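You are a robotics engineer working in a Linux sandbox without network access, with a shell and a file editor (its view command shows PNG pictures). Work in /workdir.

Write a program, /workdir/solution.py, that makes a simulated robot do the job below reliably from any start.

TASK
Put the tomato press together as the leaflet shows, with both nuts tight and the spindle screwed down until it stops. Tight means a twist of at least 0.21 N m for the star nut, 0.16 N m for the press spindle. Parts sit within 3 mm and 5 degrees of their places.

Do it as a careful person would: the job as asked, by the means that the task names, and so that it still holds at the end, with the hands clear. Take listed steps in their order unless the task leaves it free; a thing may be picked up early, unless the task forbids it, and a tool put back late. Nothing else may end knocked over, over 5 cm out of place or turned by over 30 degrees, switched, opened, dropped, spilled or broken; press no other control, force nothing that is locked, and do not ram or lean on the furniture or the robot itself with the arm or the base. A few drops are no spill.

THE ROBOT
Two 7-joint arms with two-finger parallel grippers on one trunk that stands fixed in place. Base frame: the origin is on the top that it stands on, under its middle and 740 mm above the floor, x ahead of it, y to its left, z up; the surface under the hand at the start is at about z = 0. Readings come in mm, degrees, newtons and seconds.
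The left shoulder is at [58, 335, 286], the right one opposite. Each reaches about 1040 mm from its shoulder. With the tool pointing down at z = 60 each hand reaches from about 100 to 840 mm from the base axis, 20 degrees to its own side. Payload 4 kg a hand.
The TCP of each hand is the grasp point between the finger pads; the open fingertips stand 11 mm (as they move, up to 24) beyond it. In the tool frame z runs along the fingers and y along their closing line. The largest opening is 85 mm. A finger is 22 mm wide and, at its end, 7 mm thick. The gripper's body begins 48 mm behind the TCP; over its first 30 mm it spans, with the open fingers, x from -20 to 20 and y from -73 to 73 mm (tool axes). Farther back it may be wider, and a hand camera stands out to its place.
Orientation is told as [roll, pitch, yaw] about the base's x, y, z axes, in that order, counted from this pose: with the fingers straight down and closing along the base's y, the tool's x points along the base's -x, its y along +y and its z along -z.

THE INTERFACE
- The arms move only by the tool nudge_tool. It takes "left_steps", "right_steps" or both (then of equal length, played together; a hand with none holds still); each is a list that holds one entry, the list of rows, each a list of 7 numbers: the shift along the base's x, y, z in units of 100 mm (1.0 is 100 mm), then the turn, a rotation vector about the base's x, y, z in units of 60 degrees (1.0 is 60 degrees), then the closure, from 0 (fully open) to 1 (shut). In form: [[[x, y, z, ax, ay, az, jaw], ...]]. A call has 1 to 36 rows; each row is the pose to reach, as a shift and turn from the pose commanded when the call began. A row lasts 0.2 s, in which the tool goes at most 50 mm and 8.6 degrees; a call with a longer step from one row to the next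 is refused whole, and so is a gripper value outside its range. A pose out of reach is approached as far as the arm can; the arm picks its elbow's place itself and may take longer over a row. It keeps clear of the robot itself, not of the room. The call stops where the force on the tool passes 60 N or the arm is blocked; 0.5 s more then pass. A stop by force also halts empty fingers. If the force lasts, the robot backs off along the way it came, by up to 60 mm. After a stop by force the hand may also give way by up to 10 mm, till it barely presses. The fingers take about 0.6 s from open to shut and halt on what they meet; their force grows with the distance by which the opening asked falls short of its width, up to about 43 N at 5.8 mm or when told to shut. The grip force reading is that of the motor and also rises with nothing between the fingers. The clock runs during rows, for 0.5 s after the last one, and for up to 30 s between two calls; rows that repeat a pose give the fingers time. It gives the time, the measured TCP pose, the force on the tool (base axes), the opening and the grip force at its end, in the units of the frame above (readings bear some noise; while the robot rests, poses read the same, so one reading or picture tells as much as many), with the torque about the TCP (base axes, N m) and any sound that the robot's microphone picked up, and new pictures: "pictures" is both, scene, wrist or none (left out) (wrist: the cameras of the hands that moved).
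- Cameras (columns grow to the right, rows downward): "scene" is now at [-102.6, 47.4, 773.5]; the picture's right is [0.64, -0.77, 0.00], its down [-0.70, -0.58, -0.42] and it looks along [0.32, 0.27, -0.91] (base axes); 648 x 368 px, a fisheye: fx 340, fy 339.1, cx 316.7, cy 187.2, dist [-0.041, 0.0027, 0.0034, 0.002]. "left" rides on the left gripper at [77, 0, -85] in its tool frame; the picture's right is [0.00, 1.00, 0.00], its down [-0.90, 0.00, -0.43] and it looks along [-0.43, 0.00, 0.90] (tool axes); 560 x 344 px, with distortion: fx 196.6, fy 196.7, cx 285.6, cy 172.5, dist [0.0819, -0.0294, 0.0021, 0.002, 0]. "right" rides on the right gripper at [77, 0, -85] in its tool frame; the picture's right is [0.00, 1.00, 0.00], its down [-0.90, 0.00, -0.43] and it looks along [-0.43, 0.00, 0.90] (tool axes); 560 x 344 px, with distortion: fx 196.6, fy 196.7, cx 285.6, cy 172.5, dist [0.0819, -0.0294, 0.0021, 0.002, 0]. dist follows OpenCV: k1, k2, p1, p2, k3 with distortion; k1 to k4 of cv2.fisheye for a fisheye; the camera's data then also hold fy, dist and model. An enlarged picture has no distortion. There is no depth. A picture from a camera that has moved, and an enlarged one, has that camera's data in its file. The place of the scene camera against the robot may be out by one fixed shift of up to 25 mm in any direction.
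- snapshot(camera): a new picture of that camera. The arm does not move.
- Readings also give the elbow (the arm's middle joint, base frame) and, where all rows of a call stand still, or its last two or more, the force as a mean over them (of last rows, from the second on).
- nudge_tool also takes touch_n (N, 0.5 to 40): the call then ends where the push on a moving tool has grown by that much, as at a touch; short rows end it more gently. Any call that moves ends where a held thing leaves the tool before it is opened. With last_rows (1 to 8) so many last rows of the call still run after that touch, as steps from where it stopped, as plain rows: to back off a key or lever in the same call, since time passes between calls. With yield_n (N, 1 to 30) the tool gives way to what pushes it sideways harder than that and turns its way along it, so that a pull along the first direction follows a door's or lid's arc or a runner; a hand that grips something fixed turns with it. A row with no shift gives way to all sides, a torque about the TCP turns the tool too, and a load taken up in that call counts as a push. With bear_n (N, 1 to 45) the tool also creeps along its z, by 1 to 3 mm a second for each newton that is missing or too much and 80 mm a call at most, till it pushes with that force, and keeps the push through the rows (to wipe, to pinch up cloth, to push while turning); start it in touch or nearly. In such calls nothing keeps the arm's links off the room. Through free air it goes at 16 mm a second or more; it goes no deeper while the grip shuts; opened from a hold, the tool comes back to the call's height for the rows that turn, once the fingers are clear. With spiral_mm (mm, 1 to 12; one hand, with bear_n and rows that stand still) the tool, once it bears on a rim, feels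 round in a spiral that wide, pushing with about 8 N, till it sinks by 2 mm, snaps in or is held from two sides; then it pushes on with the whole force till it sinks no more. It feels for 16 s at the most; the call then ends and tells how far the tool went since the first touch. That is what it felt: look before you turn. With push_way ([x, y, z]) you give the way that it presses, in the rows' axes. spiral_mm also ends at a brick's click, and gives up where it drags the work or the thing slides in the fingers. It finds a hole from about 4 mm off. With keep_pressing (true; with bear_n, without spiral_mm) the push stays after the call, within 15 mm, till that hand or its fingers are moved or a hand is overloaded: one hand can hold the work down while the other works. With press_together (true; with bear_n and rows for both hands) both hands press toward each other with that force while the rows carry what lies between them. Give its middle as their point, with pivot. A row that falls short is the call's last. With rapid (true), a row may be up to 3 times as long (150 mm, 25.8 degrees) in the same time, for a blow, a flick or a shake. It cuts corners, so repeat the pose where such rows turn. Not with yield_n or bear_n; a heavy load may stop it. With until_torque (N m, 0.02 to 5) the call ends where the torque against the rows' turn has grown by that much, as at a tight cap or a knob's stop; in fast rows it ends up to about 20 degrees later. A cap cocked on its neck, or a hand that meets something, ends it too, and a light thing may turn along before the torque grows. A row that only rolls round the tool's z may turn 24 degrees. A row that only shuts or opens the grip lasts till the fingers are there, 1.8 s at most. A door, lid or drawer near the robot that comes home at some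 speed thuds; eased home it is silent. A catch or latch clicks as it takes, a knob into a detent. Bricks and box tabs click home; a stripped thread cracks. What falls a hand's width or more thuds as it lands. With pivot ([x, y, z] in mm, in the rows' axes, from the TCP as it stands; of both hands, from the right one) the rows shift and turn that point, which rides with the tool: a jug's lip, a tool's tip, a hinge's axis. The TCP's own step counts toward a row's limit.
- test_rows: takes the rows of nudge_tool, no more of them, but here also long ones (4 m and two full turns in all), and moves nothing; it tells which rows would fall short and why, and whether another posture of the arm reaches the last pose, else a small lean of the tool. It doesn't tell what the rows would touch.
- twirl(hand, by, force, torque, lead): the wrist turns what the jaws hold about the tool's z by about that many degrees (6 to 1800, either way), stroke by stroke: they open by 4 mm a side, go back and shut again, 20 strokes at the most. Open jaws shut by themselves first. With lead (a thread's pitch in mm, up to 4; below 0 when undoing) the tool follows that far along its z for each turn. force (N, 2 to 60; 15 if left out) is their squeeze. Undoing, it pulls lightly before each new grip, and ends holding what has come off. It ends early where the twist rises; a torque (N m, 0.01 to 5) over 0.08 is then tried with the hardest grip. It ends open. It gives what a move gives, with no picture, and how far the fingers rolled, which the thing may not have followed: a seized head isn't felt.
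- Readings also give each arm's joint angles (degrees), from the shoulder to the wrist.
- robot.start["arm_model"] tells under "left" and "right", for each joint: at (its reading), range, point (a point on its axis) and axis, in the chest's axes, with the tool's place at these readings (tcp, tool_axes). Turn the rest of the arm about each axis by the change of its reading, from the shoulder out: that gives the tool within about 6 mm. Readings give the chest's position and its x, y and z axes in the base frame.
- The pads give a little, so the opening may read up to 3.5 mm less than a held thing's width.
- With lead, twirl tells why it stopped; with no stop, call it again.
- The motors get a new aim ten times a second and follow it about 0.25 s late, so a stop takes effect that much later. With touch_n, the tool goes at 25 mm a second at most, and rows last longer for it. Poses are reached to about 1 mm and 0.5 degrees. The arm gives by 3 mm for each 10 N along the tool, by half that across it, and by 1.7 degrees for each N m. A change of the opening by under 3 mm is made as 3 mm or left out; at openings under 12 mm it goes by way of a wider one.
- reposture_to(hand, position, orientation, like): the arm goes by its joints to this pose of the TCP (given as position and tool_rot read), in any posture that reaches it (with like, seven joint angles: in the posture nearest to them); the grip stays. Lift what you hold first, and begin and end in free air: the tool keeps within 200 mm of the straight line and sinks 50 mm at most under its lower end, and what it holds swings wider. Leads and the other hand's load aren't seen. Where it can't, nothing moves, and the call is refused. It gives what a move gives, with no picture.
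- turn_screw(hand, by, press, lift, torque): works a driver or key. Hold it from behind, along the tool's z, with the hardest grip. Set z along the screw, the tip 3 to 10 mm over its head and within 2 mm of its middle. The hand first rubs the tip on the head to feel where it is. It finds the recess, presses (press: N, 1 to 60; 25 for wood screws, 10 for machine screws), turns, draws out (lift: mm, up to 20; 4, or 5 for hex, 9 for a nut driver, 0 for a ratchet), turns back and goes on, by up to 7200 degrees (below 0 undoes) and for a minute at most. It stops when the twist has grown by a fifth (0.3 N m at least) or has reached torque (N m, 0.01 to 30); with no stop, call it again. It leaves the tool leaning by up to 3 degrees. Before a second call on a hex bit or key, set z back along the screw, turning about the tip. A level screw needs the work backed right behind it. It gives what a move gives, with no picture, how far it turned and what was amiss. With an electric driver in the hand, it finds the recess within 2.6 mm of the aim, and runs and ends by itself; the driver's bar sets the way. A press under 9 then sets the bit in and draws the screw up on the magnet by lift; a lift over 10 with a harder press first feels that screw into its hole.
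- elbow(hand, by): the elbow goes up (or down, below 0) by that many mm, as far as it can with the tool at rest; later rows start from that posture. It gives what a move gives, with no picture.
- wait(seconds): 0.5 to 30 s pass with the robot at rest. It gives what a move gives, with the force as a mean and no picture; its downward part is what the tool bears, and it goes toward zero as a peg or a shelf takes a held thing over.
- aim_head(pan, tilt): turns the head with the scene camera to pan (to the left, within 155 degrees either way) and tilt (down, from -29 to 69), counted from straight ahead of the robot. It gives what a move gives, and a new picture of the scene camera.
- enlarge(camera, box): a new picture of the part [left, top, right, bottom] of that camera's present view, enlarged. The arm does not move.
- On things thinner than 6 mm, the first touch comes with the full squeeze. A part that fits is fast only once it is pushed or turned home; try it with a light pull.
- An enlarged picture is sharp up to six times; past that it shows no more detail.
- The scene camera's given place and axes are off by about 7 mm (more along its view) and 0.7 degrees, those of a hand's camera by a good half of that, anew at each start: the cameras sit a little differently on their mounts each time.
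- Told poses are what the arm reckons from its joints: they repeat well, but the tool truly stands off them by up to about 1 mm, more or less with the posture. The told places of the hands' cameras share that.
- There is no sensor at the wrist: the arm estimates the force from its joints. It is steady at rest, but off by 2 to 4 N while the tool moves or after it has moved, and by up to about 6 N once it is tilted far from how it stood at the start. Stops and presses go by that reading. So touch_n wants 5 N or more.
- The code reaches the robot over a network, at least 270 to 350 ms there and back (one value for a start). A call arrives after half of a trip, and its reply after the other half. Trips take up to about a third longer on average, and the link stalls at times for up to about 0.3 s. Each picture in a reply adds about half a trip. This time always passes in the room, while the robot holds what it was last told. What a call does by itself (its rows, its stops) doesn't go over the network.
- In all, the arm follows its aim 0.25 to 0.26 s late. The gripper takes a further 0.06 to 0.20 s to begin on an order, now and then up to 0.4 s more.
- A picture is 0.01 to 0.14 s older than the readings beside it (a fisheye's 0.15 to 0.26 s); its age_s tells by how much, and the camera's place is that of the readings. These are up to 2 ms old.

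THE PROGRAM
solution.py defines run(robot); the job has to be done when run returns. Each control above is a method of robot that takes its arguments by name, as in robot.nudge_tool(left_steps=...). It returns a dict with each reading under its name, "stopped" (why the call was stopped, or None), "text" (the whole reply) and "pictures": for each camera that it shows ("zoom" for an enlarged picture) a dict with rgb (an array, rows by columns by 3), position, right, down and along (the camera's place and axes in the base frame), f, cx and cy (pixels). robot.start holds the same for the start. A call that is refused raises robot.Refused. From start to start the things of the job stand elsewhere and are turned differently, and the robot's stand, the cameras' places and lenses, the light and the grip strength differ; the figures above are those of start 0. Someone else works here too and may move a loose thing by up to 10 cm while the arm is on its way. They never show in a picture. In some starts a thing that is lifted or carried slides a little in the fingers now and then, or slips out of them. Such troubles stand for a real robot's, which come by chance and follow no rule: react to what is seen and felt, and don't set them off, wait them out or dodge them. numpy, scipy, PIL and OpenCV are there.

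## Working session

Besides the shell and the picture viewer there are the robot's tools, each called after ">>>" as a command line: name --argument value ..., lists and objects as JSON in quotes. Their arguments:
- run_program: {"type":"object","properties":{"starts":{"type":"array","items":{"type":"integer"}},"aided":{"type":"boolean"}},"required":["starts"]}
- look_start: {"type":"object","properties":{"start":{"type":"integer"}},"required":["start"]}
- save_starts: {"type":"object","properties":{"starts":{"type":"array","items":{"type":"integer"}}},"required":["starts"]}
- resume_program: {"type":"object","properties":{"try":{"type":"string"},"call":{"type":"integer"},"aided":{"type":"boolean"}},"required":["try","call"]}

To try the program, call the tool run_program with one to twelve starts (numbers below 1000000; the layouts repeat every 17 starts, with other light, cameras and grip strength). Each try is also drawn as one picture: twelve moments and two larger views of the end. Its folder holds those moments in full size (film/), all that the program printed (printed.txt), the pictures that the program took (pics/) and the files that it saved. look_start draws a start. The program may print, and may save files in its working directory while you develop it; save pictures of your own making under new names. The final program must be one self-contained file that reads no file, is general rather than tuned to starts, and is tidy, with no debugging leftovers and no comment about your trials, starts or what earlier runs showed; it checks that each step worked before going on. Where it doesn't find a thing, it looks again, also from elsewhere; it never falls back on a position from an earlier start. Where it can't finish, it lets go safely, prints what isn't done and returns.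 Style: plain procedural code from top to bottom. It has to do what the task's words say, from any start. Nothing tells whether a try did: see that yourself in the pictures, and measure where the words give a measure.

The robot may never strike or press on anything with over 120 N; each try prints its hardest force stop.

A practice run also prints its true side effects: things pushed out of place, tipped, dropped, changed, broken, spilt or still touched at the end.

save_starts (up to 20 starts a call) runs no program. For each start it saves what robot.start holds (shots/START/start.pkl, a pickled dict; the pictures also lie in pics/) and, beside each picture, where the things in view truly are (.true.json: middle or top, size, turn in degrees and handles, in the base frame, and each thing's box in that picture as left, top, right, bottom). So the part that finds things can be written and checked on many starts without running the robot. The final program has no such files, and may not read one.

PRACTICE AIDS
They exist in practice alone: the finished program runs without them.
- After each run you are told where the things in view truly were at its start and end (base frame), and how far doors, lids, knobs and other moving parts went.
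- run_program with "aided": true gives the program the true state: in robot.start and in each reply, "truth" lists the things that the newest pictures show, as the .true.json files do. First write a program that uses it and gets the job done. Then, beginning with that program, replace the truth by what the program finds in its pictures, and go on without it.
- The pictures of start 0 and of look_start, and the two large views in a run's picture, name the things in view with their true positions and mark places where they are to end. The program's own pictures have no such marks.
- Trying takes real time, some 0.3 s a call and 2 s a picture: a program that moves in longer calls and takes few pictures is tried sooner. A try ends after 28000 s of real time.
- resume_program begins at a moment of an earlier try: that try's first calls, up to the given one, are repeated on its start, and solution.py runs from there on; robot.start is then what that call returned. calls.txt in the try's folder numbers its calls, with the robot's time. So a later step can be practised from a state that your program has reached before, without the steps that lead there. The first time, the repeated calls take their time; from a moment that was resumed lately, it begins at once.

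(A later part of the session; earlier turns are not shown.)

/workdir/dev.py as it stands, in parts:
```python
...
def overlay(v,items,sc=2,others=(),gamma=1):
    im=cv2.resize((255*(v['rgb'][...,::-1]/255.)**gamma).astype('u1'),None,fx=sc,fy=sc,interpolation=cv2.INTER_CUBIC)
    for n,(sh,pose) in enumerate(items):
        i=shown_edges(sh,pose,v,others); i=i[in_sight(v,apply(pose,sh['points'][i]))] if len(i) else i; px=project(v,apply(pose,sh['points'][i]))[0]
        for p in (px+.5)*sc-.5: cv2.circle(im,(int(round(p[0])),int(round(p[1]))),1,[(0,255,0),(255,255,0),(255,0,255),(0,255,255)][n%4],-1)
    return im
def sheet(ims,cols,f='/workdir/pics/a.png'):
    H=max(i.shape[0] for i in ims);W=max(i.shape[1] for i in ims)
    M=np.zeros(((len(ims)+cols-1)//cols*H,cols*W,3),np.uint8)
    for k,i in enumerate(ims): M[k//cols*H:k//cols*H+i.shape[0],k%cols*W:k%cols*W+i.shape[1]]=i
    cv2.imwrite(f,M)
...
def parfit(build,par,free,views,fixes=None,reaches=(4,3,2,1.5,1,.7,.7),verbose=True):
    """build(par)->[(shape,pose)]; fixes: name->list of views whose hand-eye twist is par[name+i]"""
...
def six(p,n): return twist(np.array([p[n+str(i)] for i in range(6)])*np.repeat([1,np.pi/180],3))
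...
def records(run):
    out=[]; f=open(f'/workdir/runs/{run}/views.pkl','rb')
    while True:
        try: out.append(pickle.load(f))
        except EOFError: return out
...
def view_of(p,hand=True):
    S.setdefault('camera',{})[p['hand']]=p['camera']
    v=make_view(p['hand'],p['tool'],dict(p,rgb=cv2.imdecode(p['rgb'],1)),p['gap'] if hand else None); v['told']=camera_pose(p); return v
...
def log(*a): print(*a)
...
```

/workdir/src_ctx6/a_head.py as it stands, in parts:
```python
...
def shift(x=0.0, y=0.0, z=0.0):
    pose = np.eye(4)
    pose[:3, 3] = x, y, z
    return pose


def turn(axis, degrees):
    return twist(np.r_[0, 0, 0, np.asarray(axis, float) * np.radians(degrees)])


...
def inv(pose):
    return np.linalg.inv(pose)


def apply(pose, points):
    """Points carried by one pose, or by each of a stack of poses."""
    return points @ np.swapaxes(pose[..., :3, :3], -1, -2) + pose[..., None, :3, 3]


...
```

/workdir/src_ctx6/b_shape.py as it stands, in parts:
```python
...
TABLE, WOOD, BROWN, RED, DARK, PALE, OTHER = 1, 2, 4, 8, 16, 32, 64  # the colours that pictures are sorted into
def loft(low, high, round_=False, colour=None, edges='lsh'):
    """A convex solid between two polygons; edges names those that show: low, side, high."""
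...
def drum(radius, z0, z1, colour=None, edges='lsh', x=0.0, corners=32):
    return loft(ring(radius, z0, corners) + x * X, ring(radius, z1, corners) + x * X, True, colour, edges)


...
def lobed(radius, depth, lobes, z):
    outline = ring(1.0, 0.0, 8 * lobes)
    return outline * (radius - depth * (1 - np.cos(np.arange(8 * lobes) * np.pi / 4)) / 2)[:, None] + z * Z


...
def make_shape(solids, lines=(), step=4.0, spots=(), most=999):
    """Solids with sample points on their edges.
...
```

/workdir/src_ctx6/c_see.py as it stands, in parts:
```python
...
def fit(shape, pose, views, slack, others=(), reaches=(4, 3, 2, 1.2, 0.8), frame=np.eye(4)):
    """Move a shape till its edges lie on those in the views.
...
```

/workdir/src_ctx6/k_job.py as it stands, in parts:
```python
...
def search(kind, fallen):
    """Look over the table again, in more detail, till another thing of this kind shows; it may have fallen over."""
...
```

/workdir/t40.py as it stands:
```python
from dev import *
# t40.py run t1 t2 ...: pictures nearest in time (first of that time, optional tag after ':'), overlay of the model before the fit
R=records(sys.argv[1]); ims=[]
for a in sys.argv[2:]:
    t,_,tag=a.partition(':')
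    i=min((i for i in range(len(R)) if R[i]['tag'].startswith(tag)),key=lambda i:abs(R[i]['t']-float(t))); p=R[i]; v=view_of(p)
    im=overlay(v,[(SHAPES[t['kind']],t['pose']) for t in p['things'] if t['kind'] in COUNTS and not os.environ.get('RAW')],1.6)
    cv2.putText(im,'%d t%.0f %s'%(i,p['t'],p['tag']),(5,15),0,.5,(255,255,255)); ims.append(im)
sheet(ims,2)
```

```bash
cd /workdir; awk '$1>=437 && $1<=447' runs/017_start34/log.txt | cut -c1-220; awk '$1>=1044 && $1<=1070' runs/017_start34/log.txt | grep -v "cand\|   fit" | cut -c1-220;  python3 t40.py 017_start34 437:exam 459:hunt 480 507 1015 1048:exam; grep twirl runs/017_start42/log.txt | head -9 | cut -c1-150
```

```text
437     pic 77 examine
437    fit stave [  9.9 998.5   5. ] tilt 90.0 blur 0.42 support 0.94 shown 1.00 own 1.00 bare 0.00
437  pick stave left [  9.9 998.5   5. ] aim 1 lean 33.0 open 43 TRUE-est [ 0.1  0.5 -0. ] yaw 133.0 tilt 90 z [0.0, 10.0]
440   feel  [0.6 0.5 0.2] [ 2.3  0.8 -0.1]
442   gap 32.0 [2.2 0.8 0.2] [0.4 0.6 0.3]
443   lifted 32.0 [-0.5  0.4 -1.2] [-0.05, -0.13, -0.02]
446   STOPPED nudge_tool stopped in row 12 (left hand): the held thing left the tool; the commanded pose is now the measured one
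446   lost stave 0.0
1048     pic 175 examine
1048     pic 176 examine
1048  pick stave left [279.7 664.9 113.8] aim None lean 30.0 open 16 TRUE-est [ -7.7   8.1 -45.8] yaw 121.0 tilt 180 z [18.0, 118.0]
1052   feel  [-0.4 -0.6  0.5] [-0.6  1.8  1.4]
1054   gap 0.0 [-0.7  1.8  1.4] [-0.4 -0.4  0.8]
1056  task left 1.0
1056   by joints 1 [-52.  45.  -7.  67.  12.  97. -76.] [-47.  45.   3.  68.   7.  96. 109.]
1068     pic 177 examine
1068     pic 178 examine
1068    gone stave [279.7 664.9 113.8] shown 0.50 own 0.67 bare 0.00
1068  task left 1.0
1032   twirl fingers rolled: 400.0 | strokes: 3 [-6.000e-01  1.000e-01  1.388e+02] [ -4.6   4.7   2.5 140.   -0.3  35.2 137.3] TRUE-est [-0.4  0.1 10.
1064   twirl fingers rolled: 400.0 | strokes: 3 [ -0.9   0.2 132.7] [-12.9   6.1  -6.7 140.5   1.5  33.4 133.7] TRUE-est [-0.4  0.1 10. ] yaw 24.0 til
1096   twirl fingers rolled: 400.0 | strokes: 3 [-7.000e-01  1.000e-01  1.328e+02] [-15.6   6.5 -10.  140.1   2.6  33.9 132.1] TRUE-est [-0.4  0.1 10.
1130   twirl fingers rolled: 400.0 | strokes: 3 [ -0.6   0.6 133.5] [-47.4   9.9 -45.3 139.1  12.5  34.9 121.3] TRUE-est [-0.4  0.1 10. ] yaw 24.0 til
1164   twirl fingers rolled: 400.0 | strokes: 3 [ -0.9   0.3 133.7] [-47.7   9.7 -45.4 139.2  12.3  34.6 121. ] TRUE-est [-0.4  0.1 10. ] yaw 24.0 til
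1190   STOPPED twirl the twist at the wrist rose to the torque asked for
1190   twirl fingers rolled: 186.0 | strokes: 3 | stopped: the twist at the wrist rose to the torque asked for [ -1.    0.  133.4] [-28.3   6.9 -23.4 
1240   twirl fingers rolled: 400.0 | strokes: 6 [ -0.9   0.7 135.2] [-49.6  10.  -47.9 138.8  13.3  35.5 139.6] TRUE-est [-0.4  0.1 10. ] yaw 24.0 til
1289   STOPPED twirl the twist at the wrist rose to the torque asked for
```

View /workdir/pics/a.png

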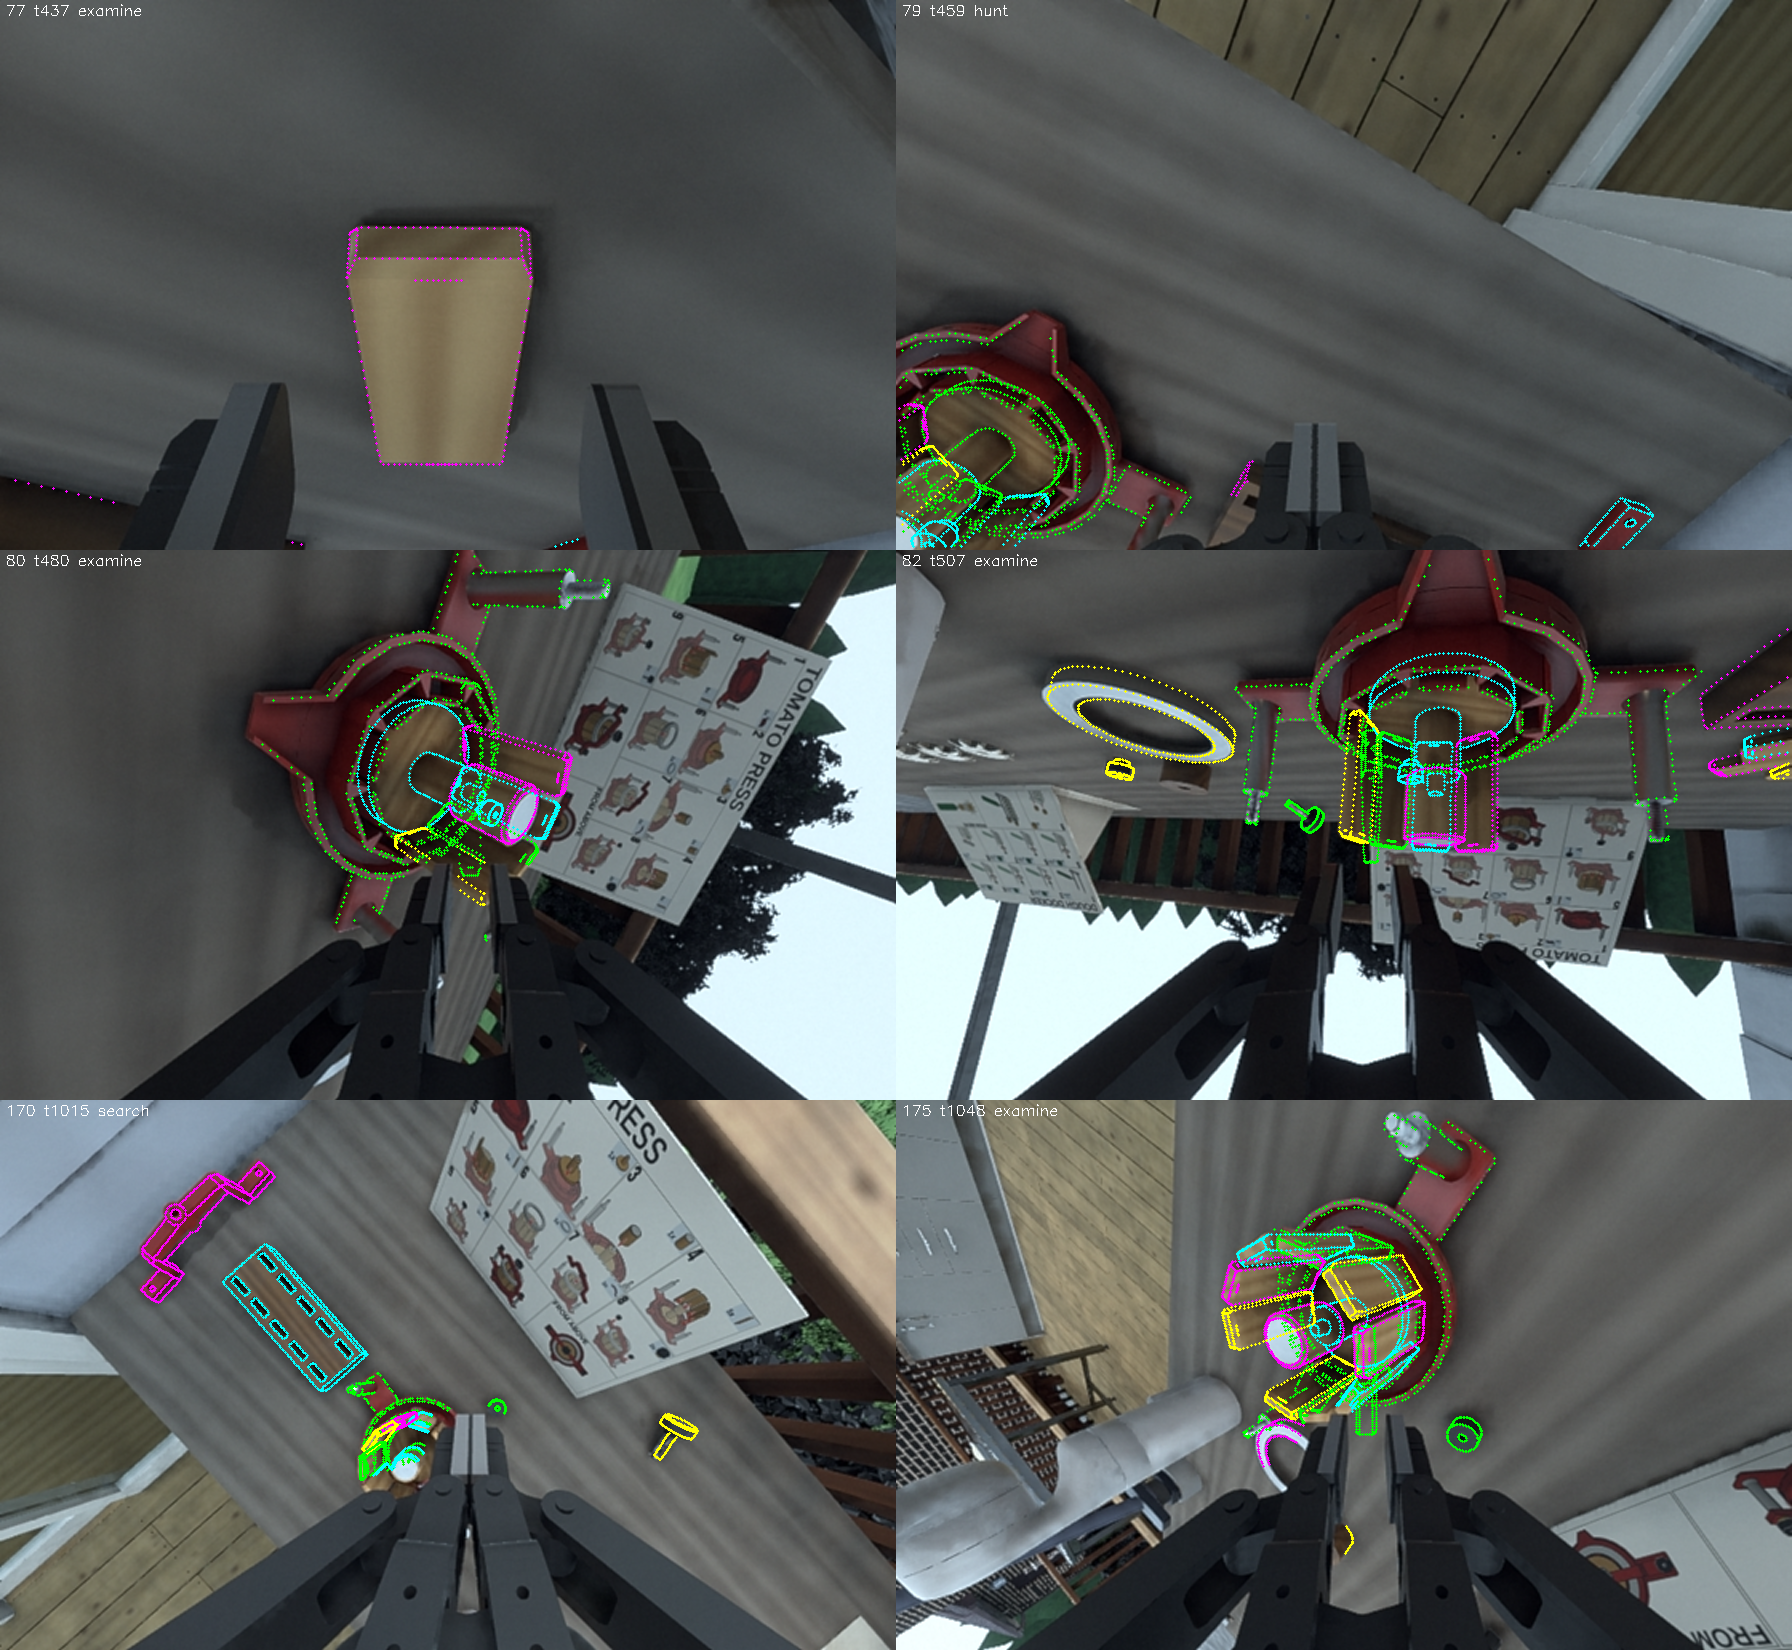

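```bash
cd /workdir; ls runs/017_start34/; grep -n " 44[0-9]\.\| 43[89]\." runs/017_start34/calls.txt | cut -c1-300 | head; for f in runs/01[3-7]_start*/log.txt; do grep -H "  lost\|TEST DROP" $f | cut -c6-70; done
```

```text
calls.txt
film
film.png
log.txt
pics
printed.txt
solution.py
views.pkl
244:244 440.0 s nudge_tool
245:245 441.9 s nudge_tool
246:246 443.4 s nudge_tool
247:247 446.5 s nudge_tool
013_start17/log.txt:1376   lost yoke 22.0
013_start20/log.txt:442   lost stave 0.0
013_start20/log.txt:653   lost stave 0.0
013_start21/log.txt:804   lost stave 0.0
013_start21/log.txt:1563   lost stave 22.4
013_start24/log.txt:342   lost stave 0.0
013_start24/log.txt:646   lost stave 0.0
013_start24/log.txt:1242   lost yoke 0.0
013_start24/log.txt:1302   lost stave 0.0
013_start26/log.txt:558   lost stave 0.0
013_start26/log.txt:1020   lost stave 0.0
013_start28/log.txt:589   lost stave 0.0
013_start28/log.txt:735   lost stave 0.0
013_start28/log.txt:1093   lost stave 0.0
013_start28/log.txt:1149   lost stave 0.0
013_start30/log.txt:812   lost stave 0.0
013_start30/log.txt:828   lost stave 0.0
015_start13/log.txt:134   TEST DROP block [ 99.2 595.2 164.1]
015_start13/log.txt:138   lost block 0.0
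015_start13/log.txt:241   TEST DROP stave [201.9 748.  221.2]
015_start13/log.txt:246   lost stave 0.0
015_start13/log.txt:302   lost stave 0.0
015_start13/log.txt:457   TEST DROP stave [132.4 545.4 237.4]
015_start13/log.txt:461   lost stave 0.0
015_start13/log.txt:1472   TEST DROP stave [136.5 642.4 237.1]
015_start13/log.txt:1476   lost stave 0.0
015_start3/log.txt:105   TEST DROP plate [  66.6 -209.5  159.6]
015_start3/log.txt:111   lost plate 0.0
015_start3/log.txt:207   TEST DROP block [390.   29.3 148.3]
015_start3/log.txt:212   lost block 0.0
015_start3/log.txt:365   TEST DROP yoke [674.8 386.4 173. ]
015_start3/log.txt:372   lost yoke 0.0
015_start3/log.txt:529   TEST DROP nut [201.9 260.8 139.6]
015_start3/log.txt:537   lost nut 0.0
015_start3/log.txt:1226   TEST DROP spindle [291.7   7.8 148.5]
015_start3/log.txt:1233   lost spindle 0.0
015_start5/log.txt:73   TEST DROP plate [170.8  75.7 160.2]
015_start5/log.txt:83   lost plate 0.0
015_start5/log.txt:191   TEST DROP block [519.1 205.9 148.8]
015_start5/log.txt:198   lost block 0.0
015_start5/log.txt:530   TEST DROP yoke [355.4 850.2 172.9]
015_start5/log.txt:536   lost yoke 0.0
016_start1/log.txt:104   TEST DROP plate [-83.3 123.3 160.4]
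016_start1/log.txt:108   lost plate 0.0
016_start1/log.txt:191   TEST DROP block [ 193.1 -138.1  148.3]
016_start1/log.txt:195   lost block 0.0
016_start1/log.txt:299   TEST DROP yoke [636.5 418.  175.2]
016_start1/log.txt:303   lost yoke 0.0
016_start1/log.txt:379   TEST DROP nut [156.7 272.8 138.4]
016_start1/log.txt:383   lost nut 0.0
016_start12/log.txt:78   TEST DROP plate [205.1  87.1 161. ]
016_start12/log.txt:82   lost plate 0.0
016_start12/log.txt:133   TEST DROP block [356.5 159.4  85.1]
016_start12/log.txt:137   lost block 0.0
016_start12/log.txt:315   TEST DROP yoke [353.8 900.  173.7]
016_start12/log.txt:319   lost yoke 0.0
016_start12/log.txt:387   TEST DROP nut [ 52.2 452.8 139.7]
016_start12/log.txt:391   lost nut 0.0
016_start14/log.txt:84   TEST DROP plate [149.  171.5 160.3]
016_start14/log.txt:88   lost plate 0.0
016_start14/log.txt:144   TEST DROP block [356.8 152.9 151.6]
016_start14/log.txt:148   lost block 0.0
016_start14/log.txt:198   TEST DROP yoke [326.5 938.6 174.1]
016_start14/log.txt:202   lost yoke 0.0
016_start14/log.txt:296   TEST DROP nut [ -1.2 473.4 139.4]
016_start14/log.txt:300   lost nut 0.0
016_start9/log.txt:87   TEST DROP plate [167.8 147.3 159.8]
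016_start9/log.txt:90   lost plate 0.0
016_start9/log.txt:142   TEST DROP block [409.7 386.7 151.1]
016_start9/log.txt:146   lost block 0.0
016_start9/log.txt:225   TEST DROP yoke [471.2 910.2 173.8]
016_start9/log.txt:229   lost yoke 0.0
016_start9/log.txt:541   TEST DROP nut [381.6 120.8 144.3]
016_start9/log.txt:544   lost nut 0.0
017_start34/log.txt:446   lost stave 0.0
017_start34/log.txt:2210   lost spindle 0.3
017_start42/log.txt:641   lost stave 0.0
017_start42/log.txt:765   lost stave 0.0
017_start42/log.txt:804   lost stave 0.0
017_start48/log.txt:1666   lost spindle 61.6
017_start50/log.txt:759   lost stave 0.0
017_start50/log.txt:798   lost stave 0.0
017_start50/log.txt:1351   lost nut 0.0
```

```bash
cd /workdir; cat > t60.py <<'EOF'
from dev import *
import re
for run in sorted(glob.glob('runs/01[37]_start*'))+['runs/015_start13']:
    L=open(run+'/log.txt').read().splitlines(); R=None
    for n,l in enumerate(L):
        if '  lost' in l and float(l.split()[-1])<3 and 'TEST' not in ''.join(L[n-3:n]):
            R=R or records(run[5:]); t=float(l.split()[0]); kind=l.split()[2]
            pk=[x for x in L[:n] if ' pick ' in x][-1]; src=np.array(re.search(r'\[(.*?)\]',pk).group(1).split(),float)
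            nxt=[p for p in R if p['t']>=t-0.6]; 
            h=[p for p in nxt if p['tag']=='hunt']; h=h[0]['tool'][:2,3] if h else np.zeros(2)
            st=[x for x in L[max(0,n-4):n] if 'STOPPED' in x]; row=re.search(r'row (\d+)',st[-1]).group(1) if st else '-'
            pk2=[x for x in L[n:] if ' pick '+kind in x or 'fallen '+kind in x or 'new '+kind in x][:1]
            dst=re.search(r'\[(.*?)\]',pk2[0]) if pk2 else None
            room=[x for x in R[-1]['things'] if x['kind']=='room'][0]['pose']
            print(run[5:],kind,'t',t,'since pick',t-float(pk.split()[0]),'row',row,'aim',pk.split('aim ')[1].split()[0],'from',src.round(),'hand~',h.round(),'edge',apply(inv(room),np.r_[h,0][None])[0,0].round(),'found',dst and np.array(dst.group(1).split(),float).round(), 'prev:',L[n-2].split()[1:3])
EOF
python3 t60.py
```

```text
013_start20 stave t 442.0 since pick 9.0 row 6 aim 1 from [352. 495.   5.] hand~ [0. 0.] edge 243.0 found None prev: ['STOPPED', 'nudge_tool']Traceback (most recent call last):
  File "/workdir/t60.py", line 11, in <module>
    st=[x for x in L[max(0,n-4):n] if 'STOPPED' in x]; row=re.search(r'row (\d+)',st[-1]).group(1) if st else '-'
                                                           ^^^^^^^^^^^^^^^^^^^^^^^^^^^^^^^^^^^^
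AttributeError: 'NoneType' object has no attribute 'group'
```

```bash
cd /workdir; sed -i "s/row=re.search(r'row (\\\\d+)',st\[-1\]).group(1) if st else '-'/row=st[-1][10:60] if st else '-'/" t60.py; sed -i "s/if p\['tag'\]=='hunt'\]/if p['tag'] in ('hunt','look_for','look_around')][:1] or nxt/" t60.py; python3 t60.py | cut -c1-250
```

```text
013_start20 stave t 442.0 since pick 9.0 row PED nudge_tool stopped in row 6 (left hand): the h aim 1 from [352. 495.   5.] hand~ [363. 535.] edge 128.0 found None prev: ['STOPPED', 'nudge_tool']
013_start20 stave t 653.0 since pick 18.0 row PED reposture_to stopped (left hand): the held thi aim 1 from [580. 199.   5.] hand~ [382. 512.] edge 157.0 found None prev: ['STOPPED', 'reposture_to']
013_start21 stave t 804.0 since pick 9.0 row PED nudge_tool stopped in row 7 (left hand): the h aim None from [273. 631.  50.] hand~ [328. 558.] edge 178.0 found None prev: ['STOPPED', 'nudge_tool']
013_start24 stave t 342.0 since pick 8.0 row PED nudge_tool stopped in row 6 (left hand): the h aim None from [353. -83.  50.] hand~ [369. -61.] edge 594.0 found None prev: ['STOPPED', 'nudge_tool']
013_start24 stave t 646.0 since pick 12.0 row PED nudge_tool stopped in row 20 (left hand): the  aim 1 from [625. 787.   5.] hand~ [453. 693.] edge 120.0 found None prev: ['STOPPED', 'nudge_tool']
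013_start24 yoke t 1242.0 since pick 6.0 row PPED nudge_tool stopped in row 3 (left hand): the  aim 1 from [636. 364.  32.] hand~ [651. 389.] edge 474.0 found None prev: ['STOPPED', 'nudge_tool']
013_start24 stave t 1302.0 since pick 10.0 row PPED nudge_tool stopped in row 16 (left hand): the aim 1 from [330. 485.   5.] hand~ [341. 568.] edge 129.0 found None prev: ['STOPPED', 'nudge_tool']
013_start26 stave t 558.0 since pick 94.0 row PED nudge_tool stopped in row 16 (left hand): the  aim None from [ 42. 627.  50.] hand~ [ 46. 629.] edge 140.0 found None prev: ['STOPPED', 'nudge_tool']
013_start26 stave t 1020.0 since pick 97.0 row PPED nudge_tool stopped in row 18 (left hand): the aim None from [524. 129.  50.] hand~ [522. 129.] edge 615.0 found None prev: ['STOPPED', 'nudge_tool']
013_start28 stave t 589.0 since pick 7.0 row PED nudge_tool stopped in row 1 (left hand): the h aim None from [ 43. 697.  50.] hand~ [ 43. 702.] edge 130.0 found None prev: ['lifted', '7.2']
013_start28 stave t 735.0 since pick 11.0 row PED nudge_tool stopped in row 20 (left hand): the  aim 1 from [420. 823.  10.] hand~ [ 23. 640.] edge 110.0 found [ 40. 902.   5.] prev: ['STOPPED', 'nudge_tool']
013_start28 stave t 1093.0 since pick 19.0 row PPED nudge_tool stopped in row 3 (left hand): the  aim 1 from [391. 973.   5.] hand~ [ 22. 802.] edge 108.0 found None prev: ['STOPPED', 'nudge_tool']
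013_start28 stave t 1149.0 since pick 10.0 row PPED nudge_tool stopped in row 12 (left hand): the aim None from [ -5. 800.  50.] hand~ [196. 609.] edge 283.0 found None prev: ['STOPPED', 'nudge_tool']
013_start30 stave t 812.0 since pick 7.0 row PED nudge_tool stopped in row 1 (left hand): the h aim 2 from [449. 817.   5.] hand~ [446. 834.] edge 536.0 found None prev: ['lifted', '31.8']
013_start30 stave t 828.0 since pick 6.0 row PED nudge_tool stopped in row 3 (left hand): the h aim 2 from [448. 817.   5.] hand~ [446. 835.] edge 535.0 found None prev: ['STOPPED', 'nudge_tool']
017_start34 stave t 446.0 since pick 9.0 row PED nudge_tool stopped in row 12 (left hand): the  aim 1 from [ 10. 998.   5.] hand~ [ -2. 810.] edge 89.0 found [182. 654. 100.] prev: ['lifted', '32.0']
017_start34 spindle t 2210.0 since pick 8.0 row PPED nudge_tool stopped in row 4 (left hand): the  aim None from [427. 160.  18.] hand~ [452. 188.] edge 541.0 found [485. 229.  37.] prev: ['by', 'joints']
017_start42 stave t 641.0 since pick 8.0 row PED nudge_tool stopped in row 4 (left hand): the h aim 1 from [ 52. 768.   5.] hand~ [ 40. 806.] edge 130.0 found [ 48. 769.   5.] prev: ['lifted', '32.0']
017_start42 stave t 765.0 since pick 7.0 row PED nudge_tool stopped in row 1 (left hand): the h aim None from [ 51. 767.  50.] hand~ [ 51. 768.] edge 141.0 found [ 25. 842.  16.] prev: ['by', 'joints']
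017_start42 stave t 804.0 since pick 8.0 row PED nudge_tool stopped in row 5 (left hand): the h aim 2 from [ 25. 842.  16.] hand~ [ 26. 822.] edge 116.0 found [ 47. 849.   5.] prev: ['lifted', '10.1']
017_start50 stave t 759.0 since pick 6.0 row PED nudge_tool stopped in row 3 (left hand): the h aim 1 from [370. 587.   5.] hand~ [406. 609.] edge 153.0 found [371. 586.   5.] prev: ['STOPPED', 'nudge_tool']
017_start50 stave t 798.0 since pick 15.0 row PED reposture_to stopped (left hand): the held thi aim 1 from [372. 587.   5.] hand~ [366. 585.] edge 141.0 found [432. 555.   5.] prev: ['STOPPED', 'reposture_to']
017_start50 nut t 1351.0 since pick 10.0 row PPED nudge_tool stopped in row 17 (left hand): the aim None from [ 293. -120.   11.] hand~ [510. 301.] edge 445.0 found [411. 125.  14.] prev: ['STOPPED', 'nudge_tool']
015_start13 stave t 302.0 since pick 6.0 row PED nudge_tool stopped in row 3 (left hand): the h aim 1 from [102. 899.  13.] hand~ [ 79. 898.] edge 173.0 found [ 90. 912.   5.] prev: ['STOPPED', 'nudge_tool']
```

```bash
cd /workdir; cat > t61.py <<'EOF'
from dev import *
import builtins,dev
from scipy.optimize import least_squares
def knob(p,z,r='R',d='d'): return lobed(p[r],p[d],6,z)
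def spin_shape(p):
    return make_shape([drum(p['rr'],p['z0'],50,None,'ls',corners=16),drum(10,50,57.4,None,'',corners=12),
        loft(knob(p,p['zl']),knob(p,p['zs']),True,DARK,'ls'),loft(knob(p,p['zs']),knob(p,74,'Rt','dt'),True,DARK,'lh')],step=2)
P=dict(R=27,d=2.7,Rt=24.3,dt=2.5,zl=57.4,zs=71.4,rr=6,z0=0)
ims=[]; sh=spin_shape(P)
for run in ('017_start48','017_start42','017_start50','017_start44','017_start36','017_start34'):
    R=records(run); I=[i for i in range(len(R)) if R[i]['tag']=='check_load' and any(t['kind']=='spindle' and t.get('hand') for t in R[i]['things'])]
    i=I[-1]; v=view_of(R[i]); tool=v['tool']; th=[t for t in R[I[-2]]['things'] if t['kind']=='spindle'][0]
    g=tool@th['grip']
    fits=[fit(sh,g@turn(Z,a),[v],[1,0.4,1,1,1,3],reaches=(2,1.4,1,.6,.4),frame=inv(g@turn(Z,a))@tool) for a in range(0,60,5)]
    pose,s=max(fits,key=lambda e:e[1]); print(run,round(s,2),apply(inv(tool)@pose,np.array([[0,0,0],[0,0,74.]])).round(1).tolist())
    par=dict(P,**{'p%d'%k:0. for k in range(6)})
    build=lambda p:[(spin_shape(p),pose@shift(0,0,65)@six(p,'p')@shift(0,0,-65))]
    par=parfit(build,par,['R','d','Rt','dt','zl','zs','p0','p1','p5'],[v],reaches=(1.5,1,.7,.5))
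    ims.append(overlay(v,build(par),1.6))
sheet(ims,2)
EOF
python3 t61.py
```

```text
017_start48 0.24 [[1.0, -0.4, 76.8], [0.7, -0.4, 2.8]]
med 0.0 {'R': 27.25, 'd': 3.12, 'Rt': 23.79, 'dt': 1.3, 'zl': 57.87, 'zs': 71.88, 'p0': -0.14, 'p1': 0.51, 'p5': -0.46}
017_start42 0.59 [[0.3, 0.8, 77.0], [0.2, -0.2, 3.0]]
med 0.071 {'R': 26.93, 'd': 2.63, 'Rt': 24.8, 'dt': 2.81, 'zl': 58.23, 'zs': 71.28, 'p0': 0.07, 'p1': 0.49, 'p5': 0.35}
017_start50 0.81 [[0.3, -0.6, 78.0], [0.6, 0.6, 4.0]]
med 0.061 {'R': 26.92, 'd': 2.77, 'Rt': 24.21, 'dt': 2.51, 'zl': 58.09, 'zs': 70.46, 'p0': 0.04, 'p1': 0.04, 'p5': -0.59}
017_start44 0.63 [[-1.3, -0.2, 77.6], [-1.1, -0.4, 3.6]]
med 0.052 {'R': 26.48, 'd': 2.71, 'Rt': 23.71, 'dt': 2.4, 'zl': 58.45, 'zs': 70.7, 'p0': 0.61, 'p1': -0.01, 'p5': -0.19}
017_start36 0.82 [[-1.0, 0.6, 77.2], [-0.6, -0.1, 3.2]]
med 0.04 {'R': 27.28, 'd': 2.83, 'Rt': 24.36, 'dt': 2.6, 'zl': 57.96, 'zs': 70.72, 'p0': 0.05, 'p1': 0.03, 'p5': 0.61}
017_start34 0.85 [[-0.3, -0.8, 76.2], [-0.2, 0.2, 2.2]]
med 0.04 {'R': 27.13, 'd': 2.7, 'Rt': 24.3, 'dt': 2.45, 'zl': 57.96, 'zs': 70.66, 'p0': -0.01, 'p1': 0.05, 'p5': 0.45}
```

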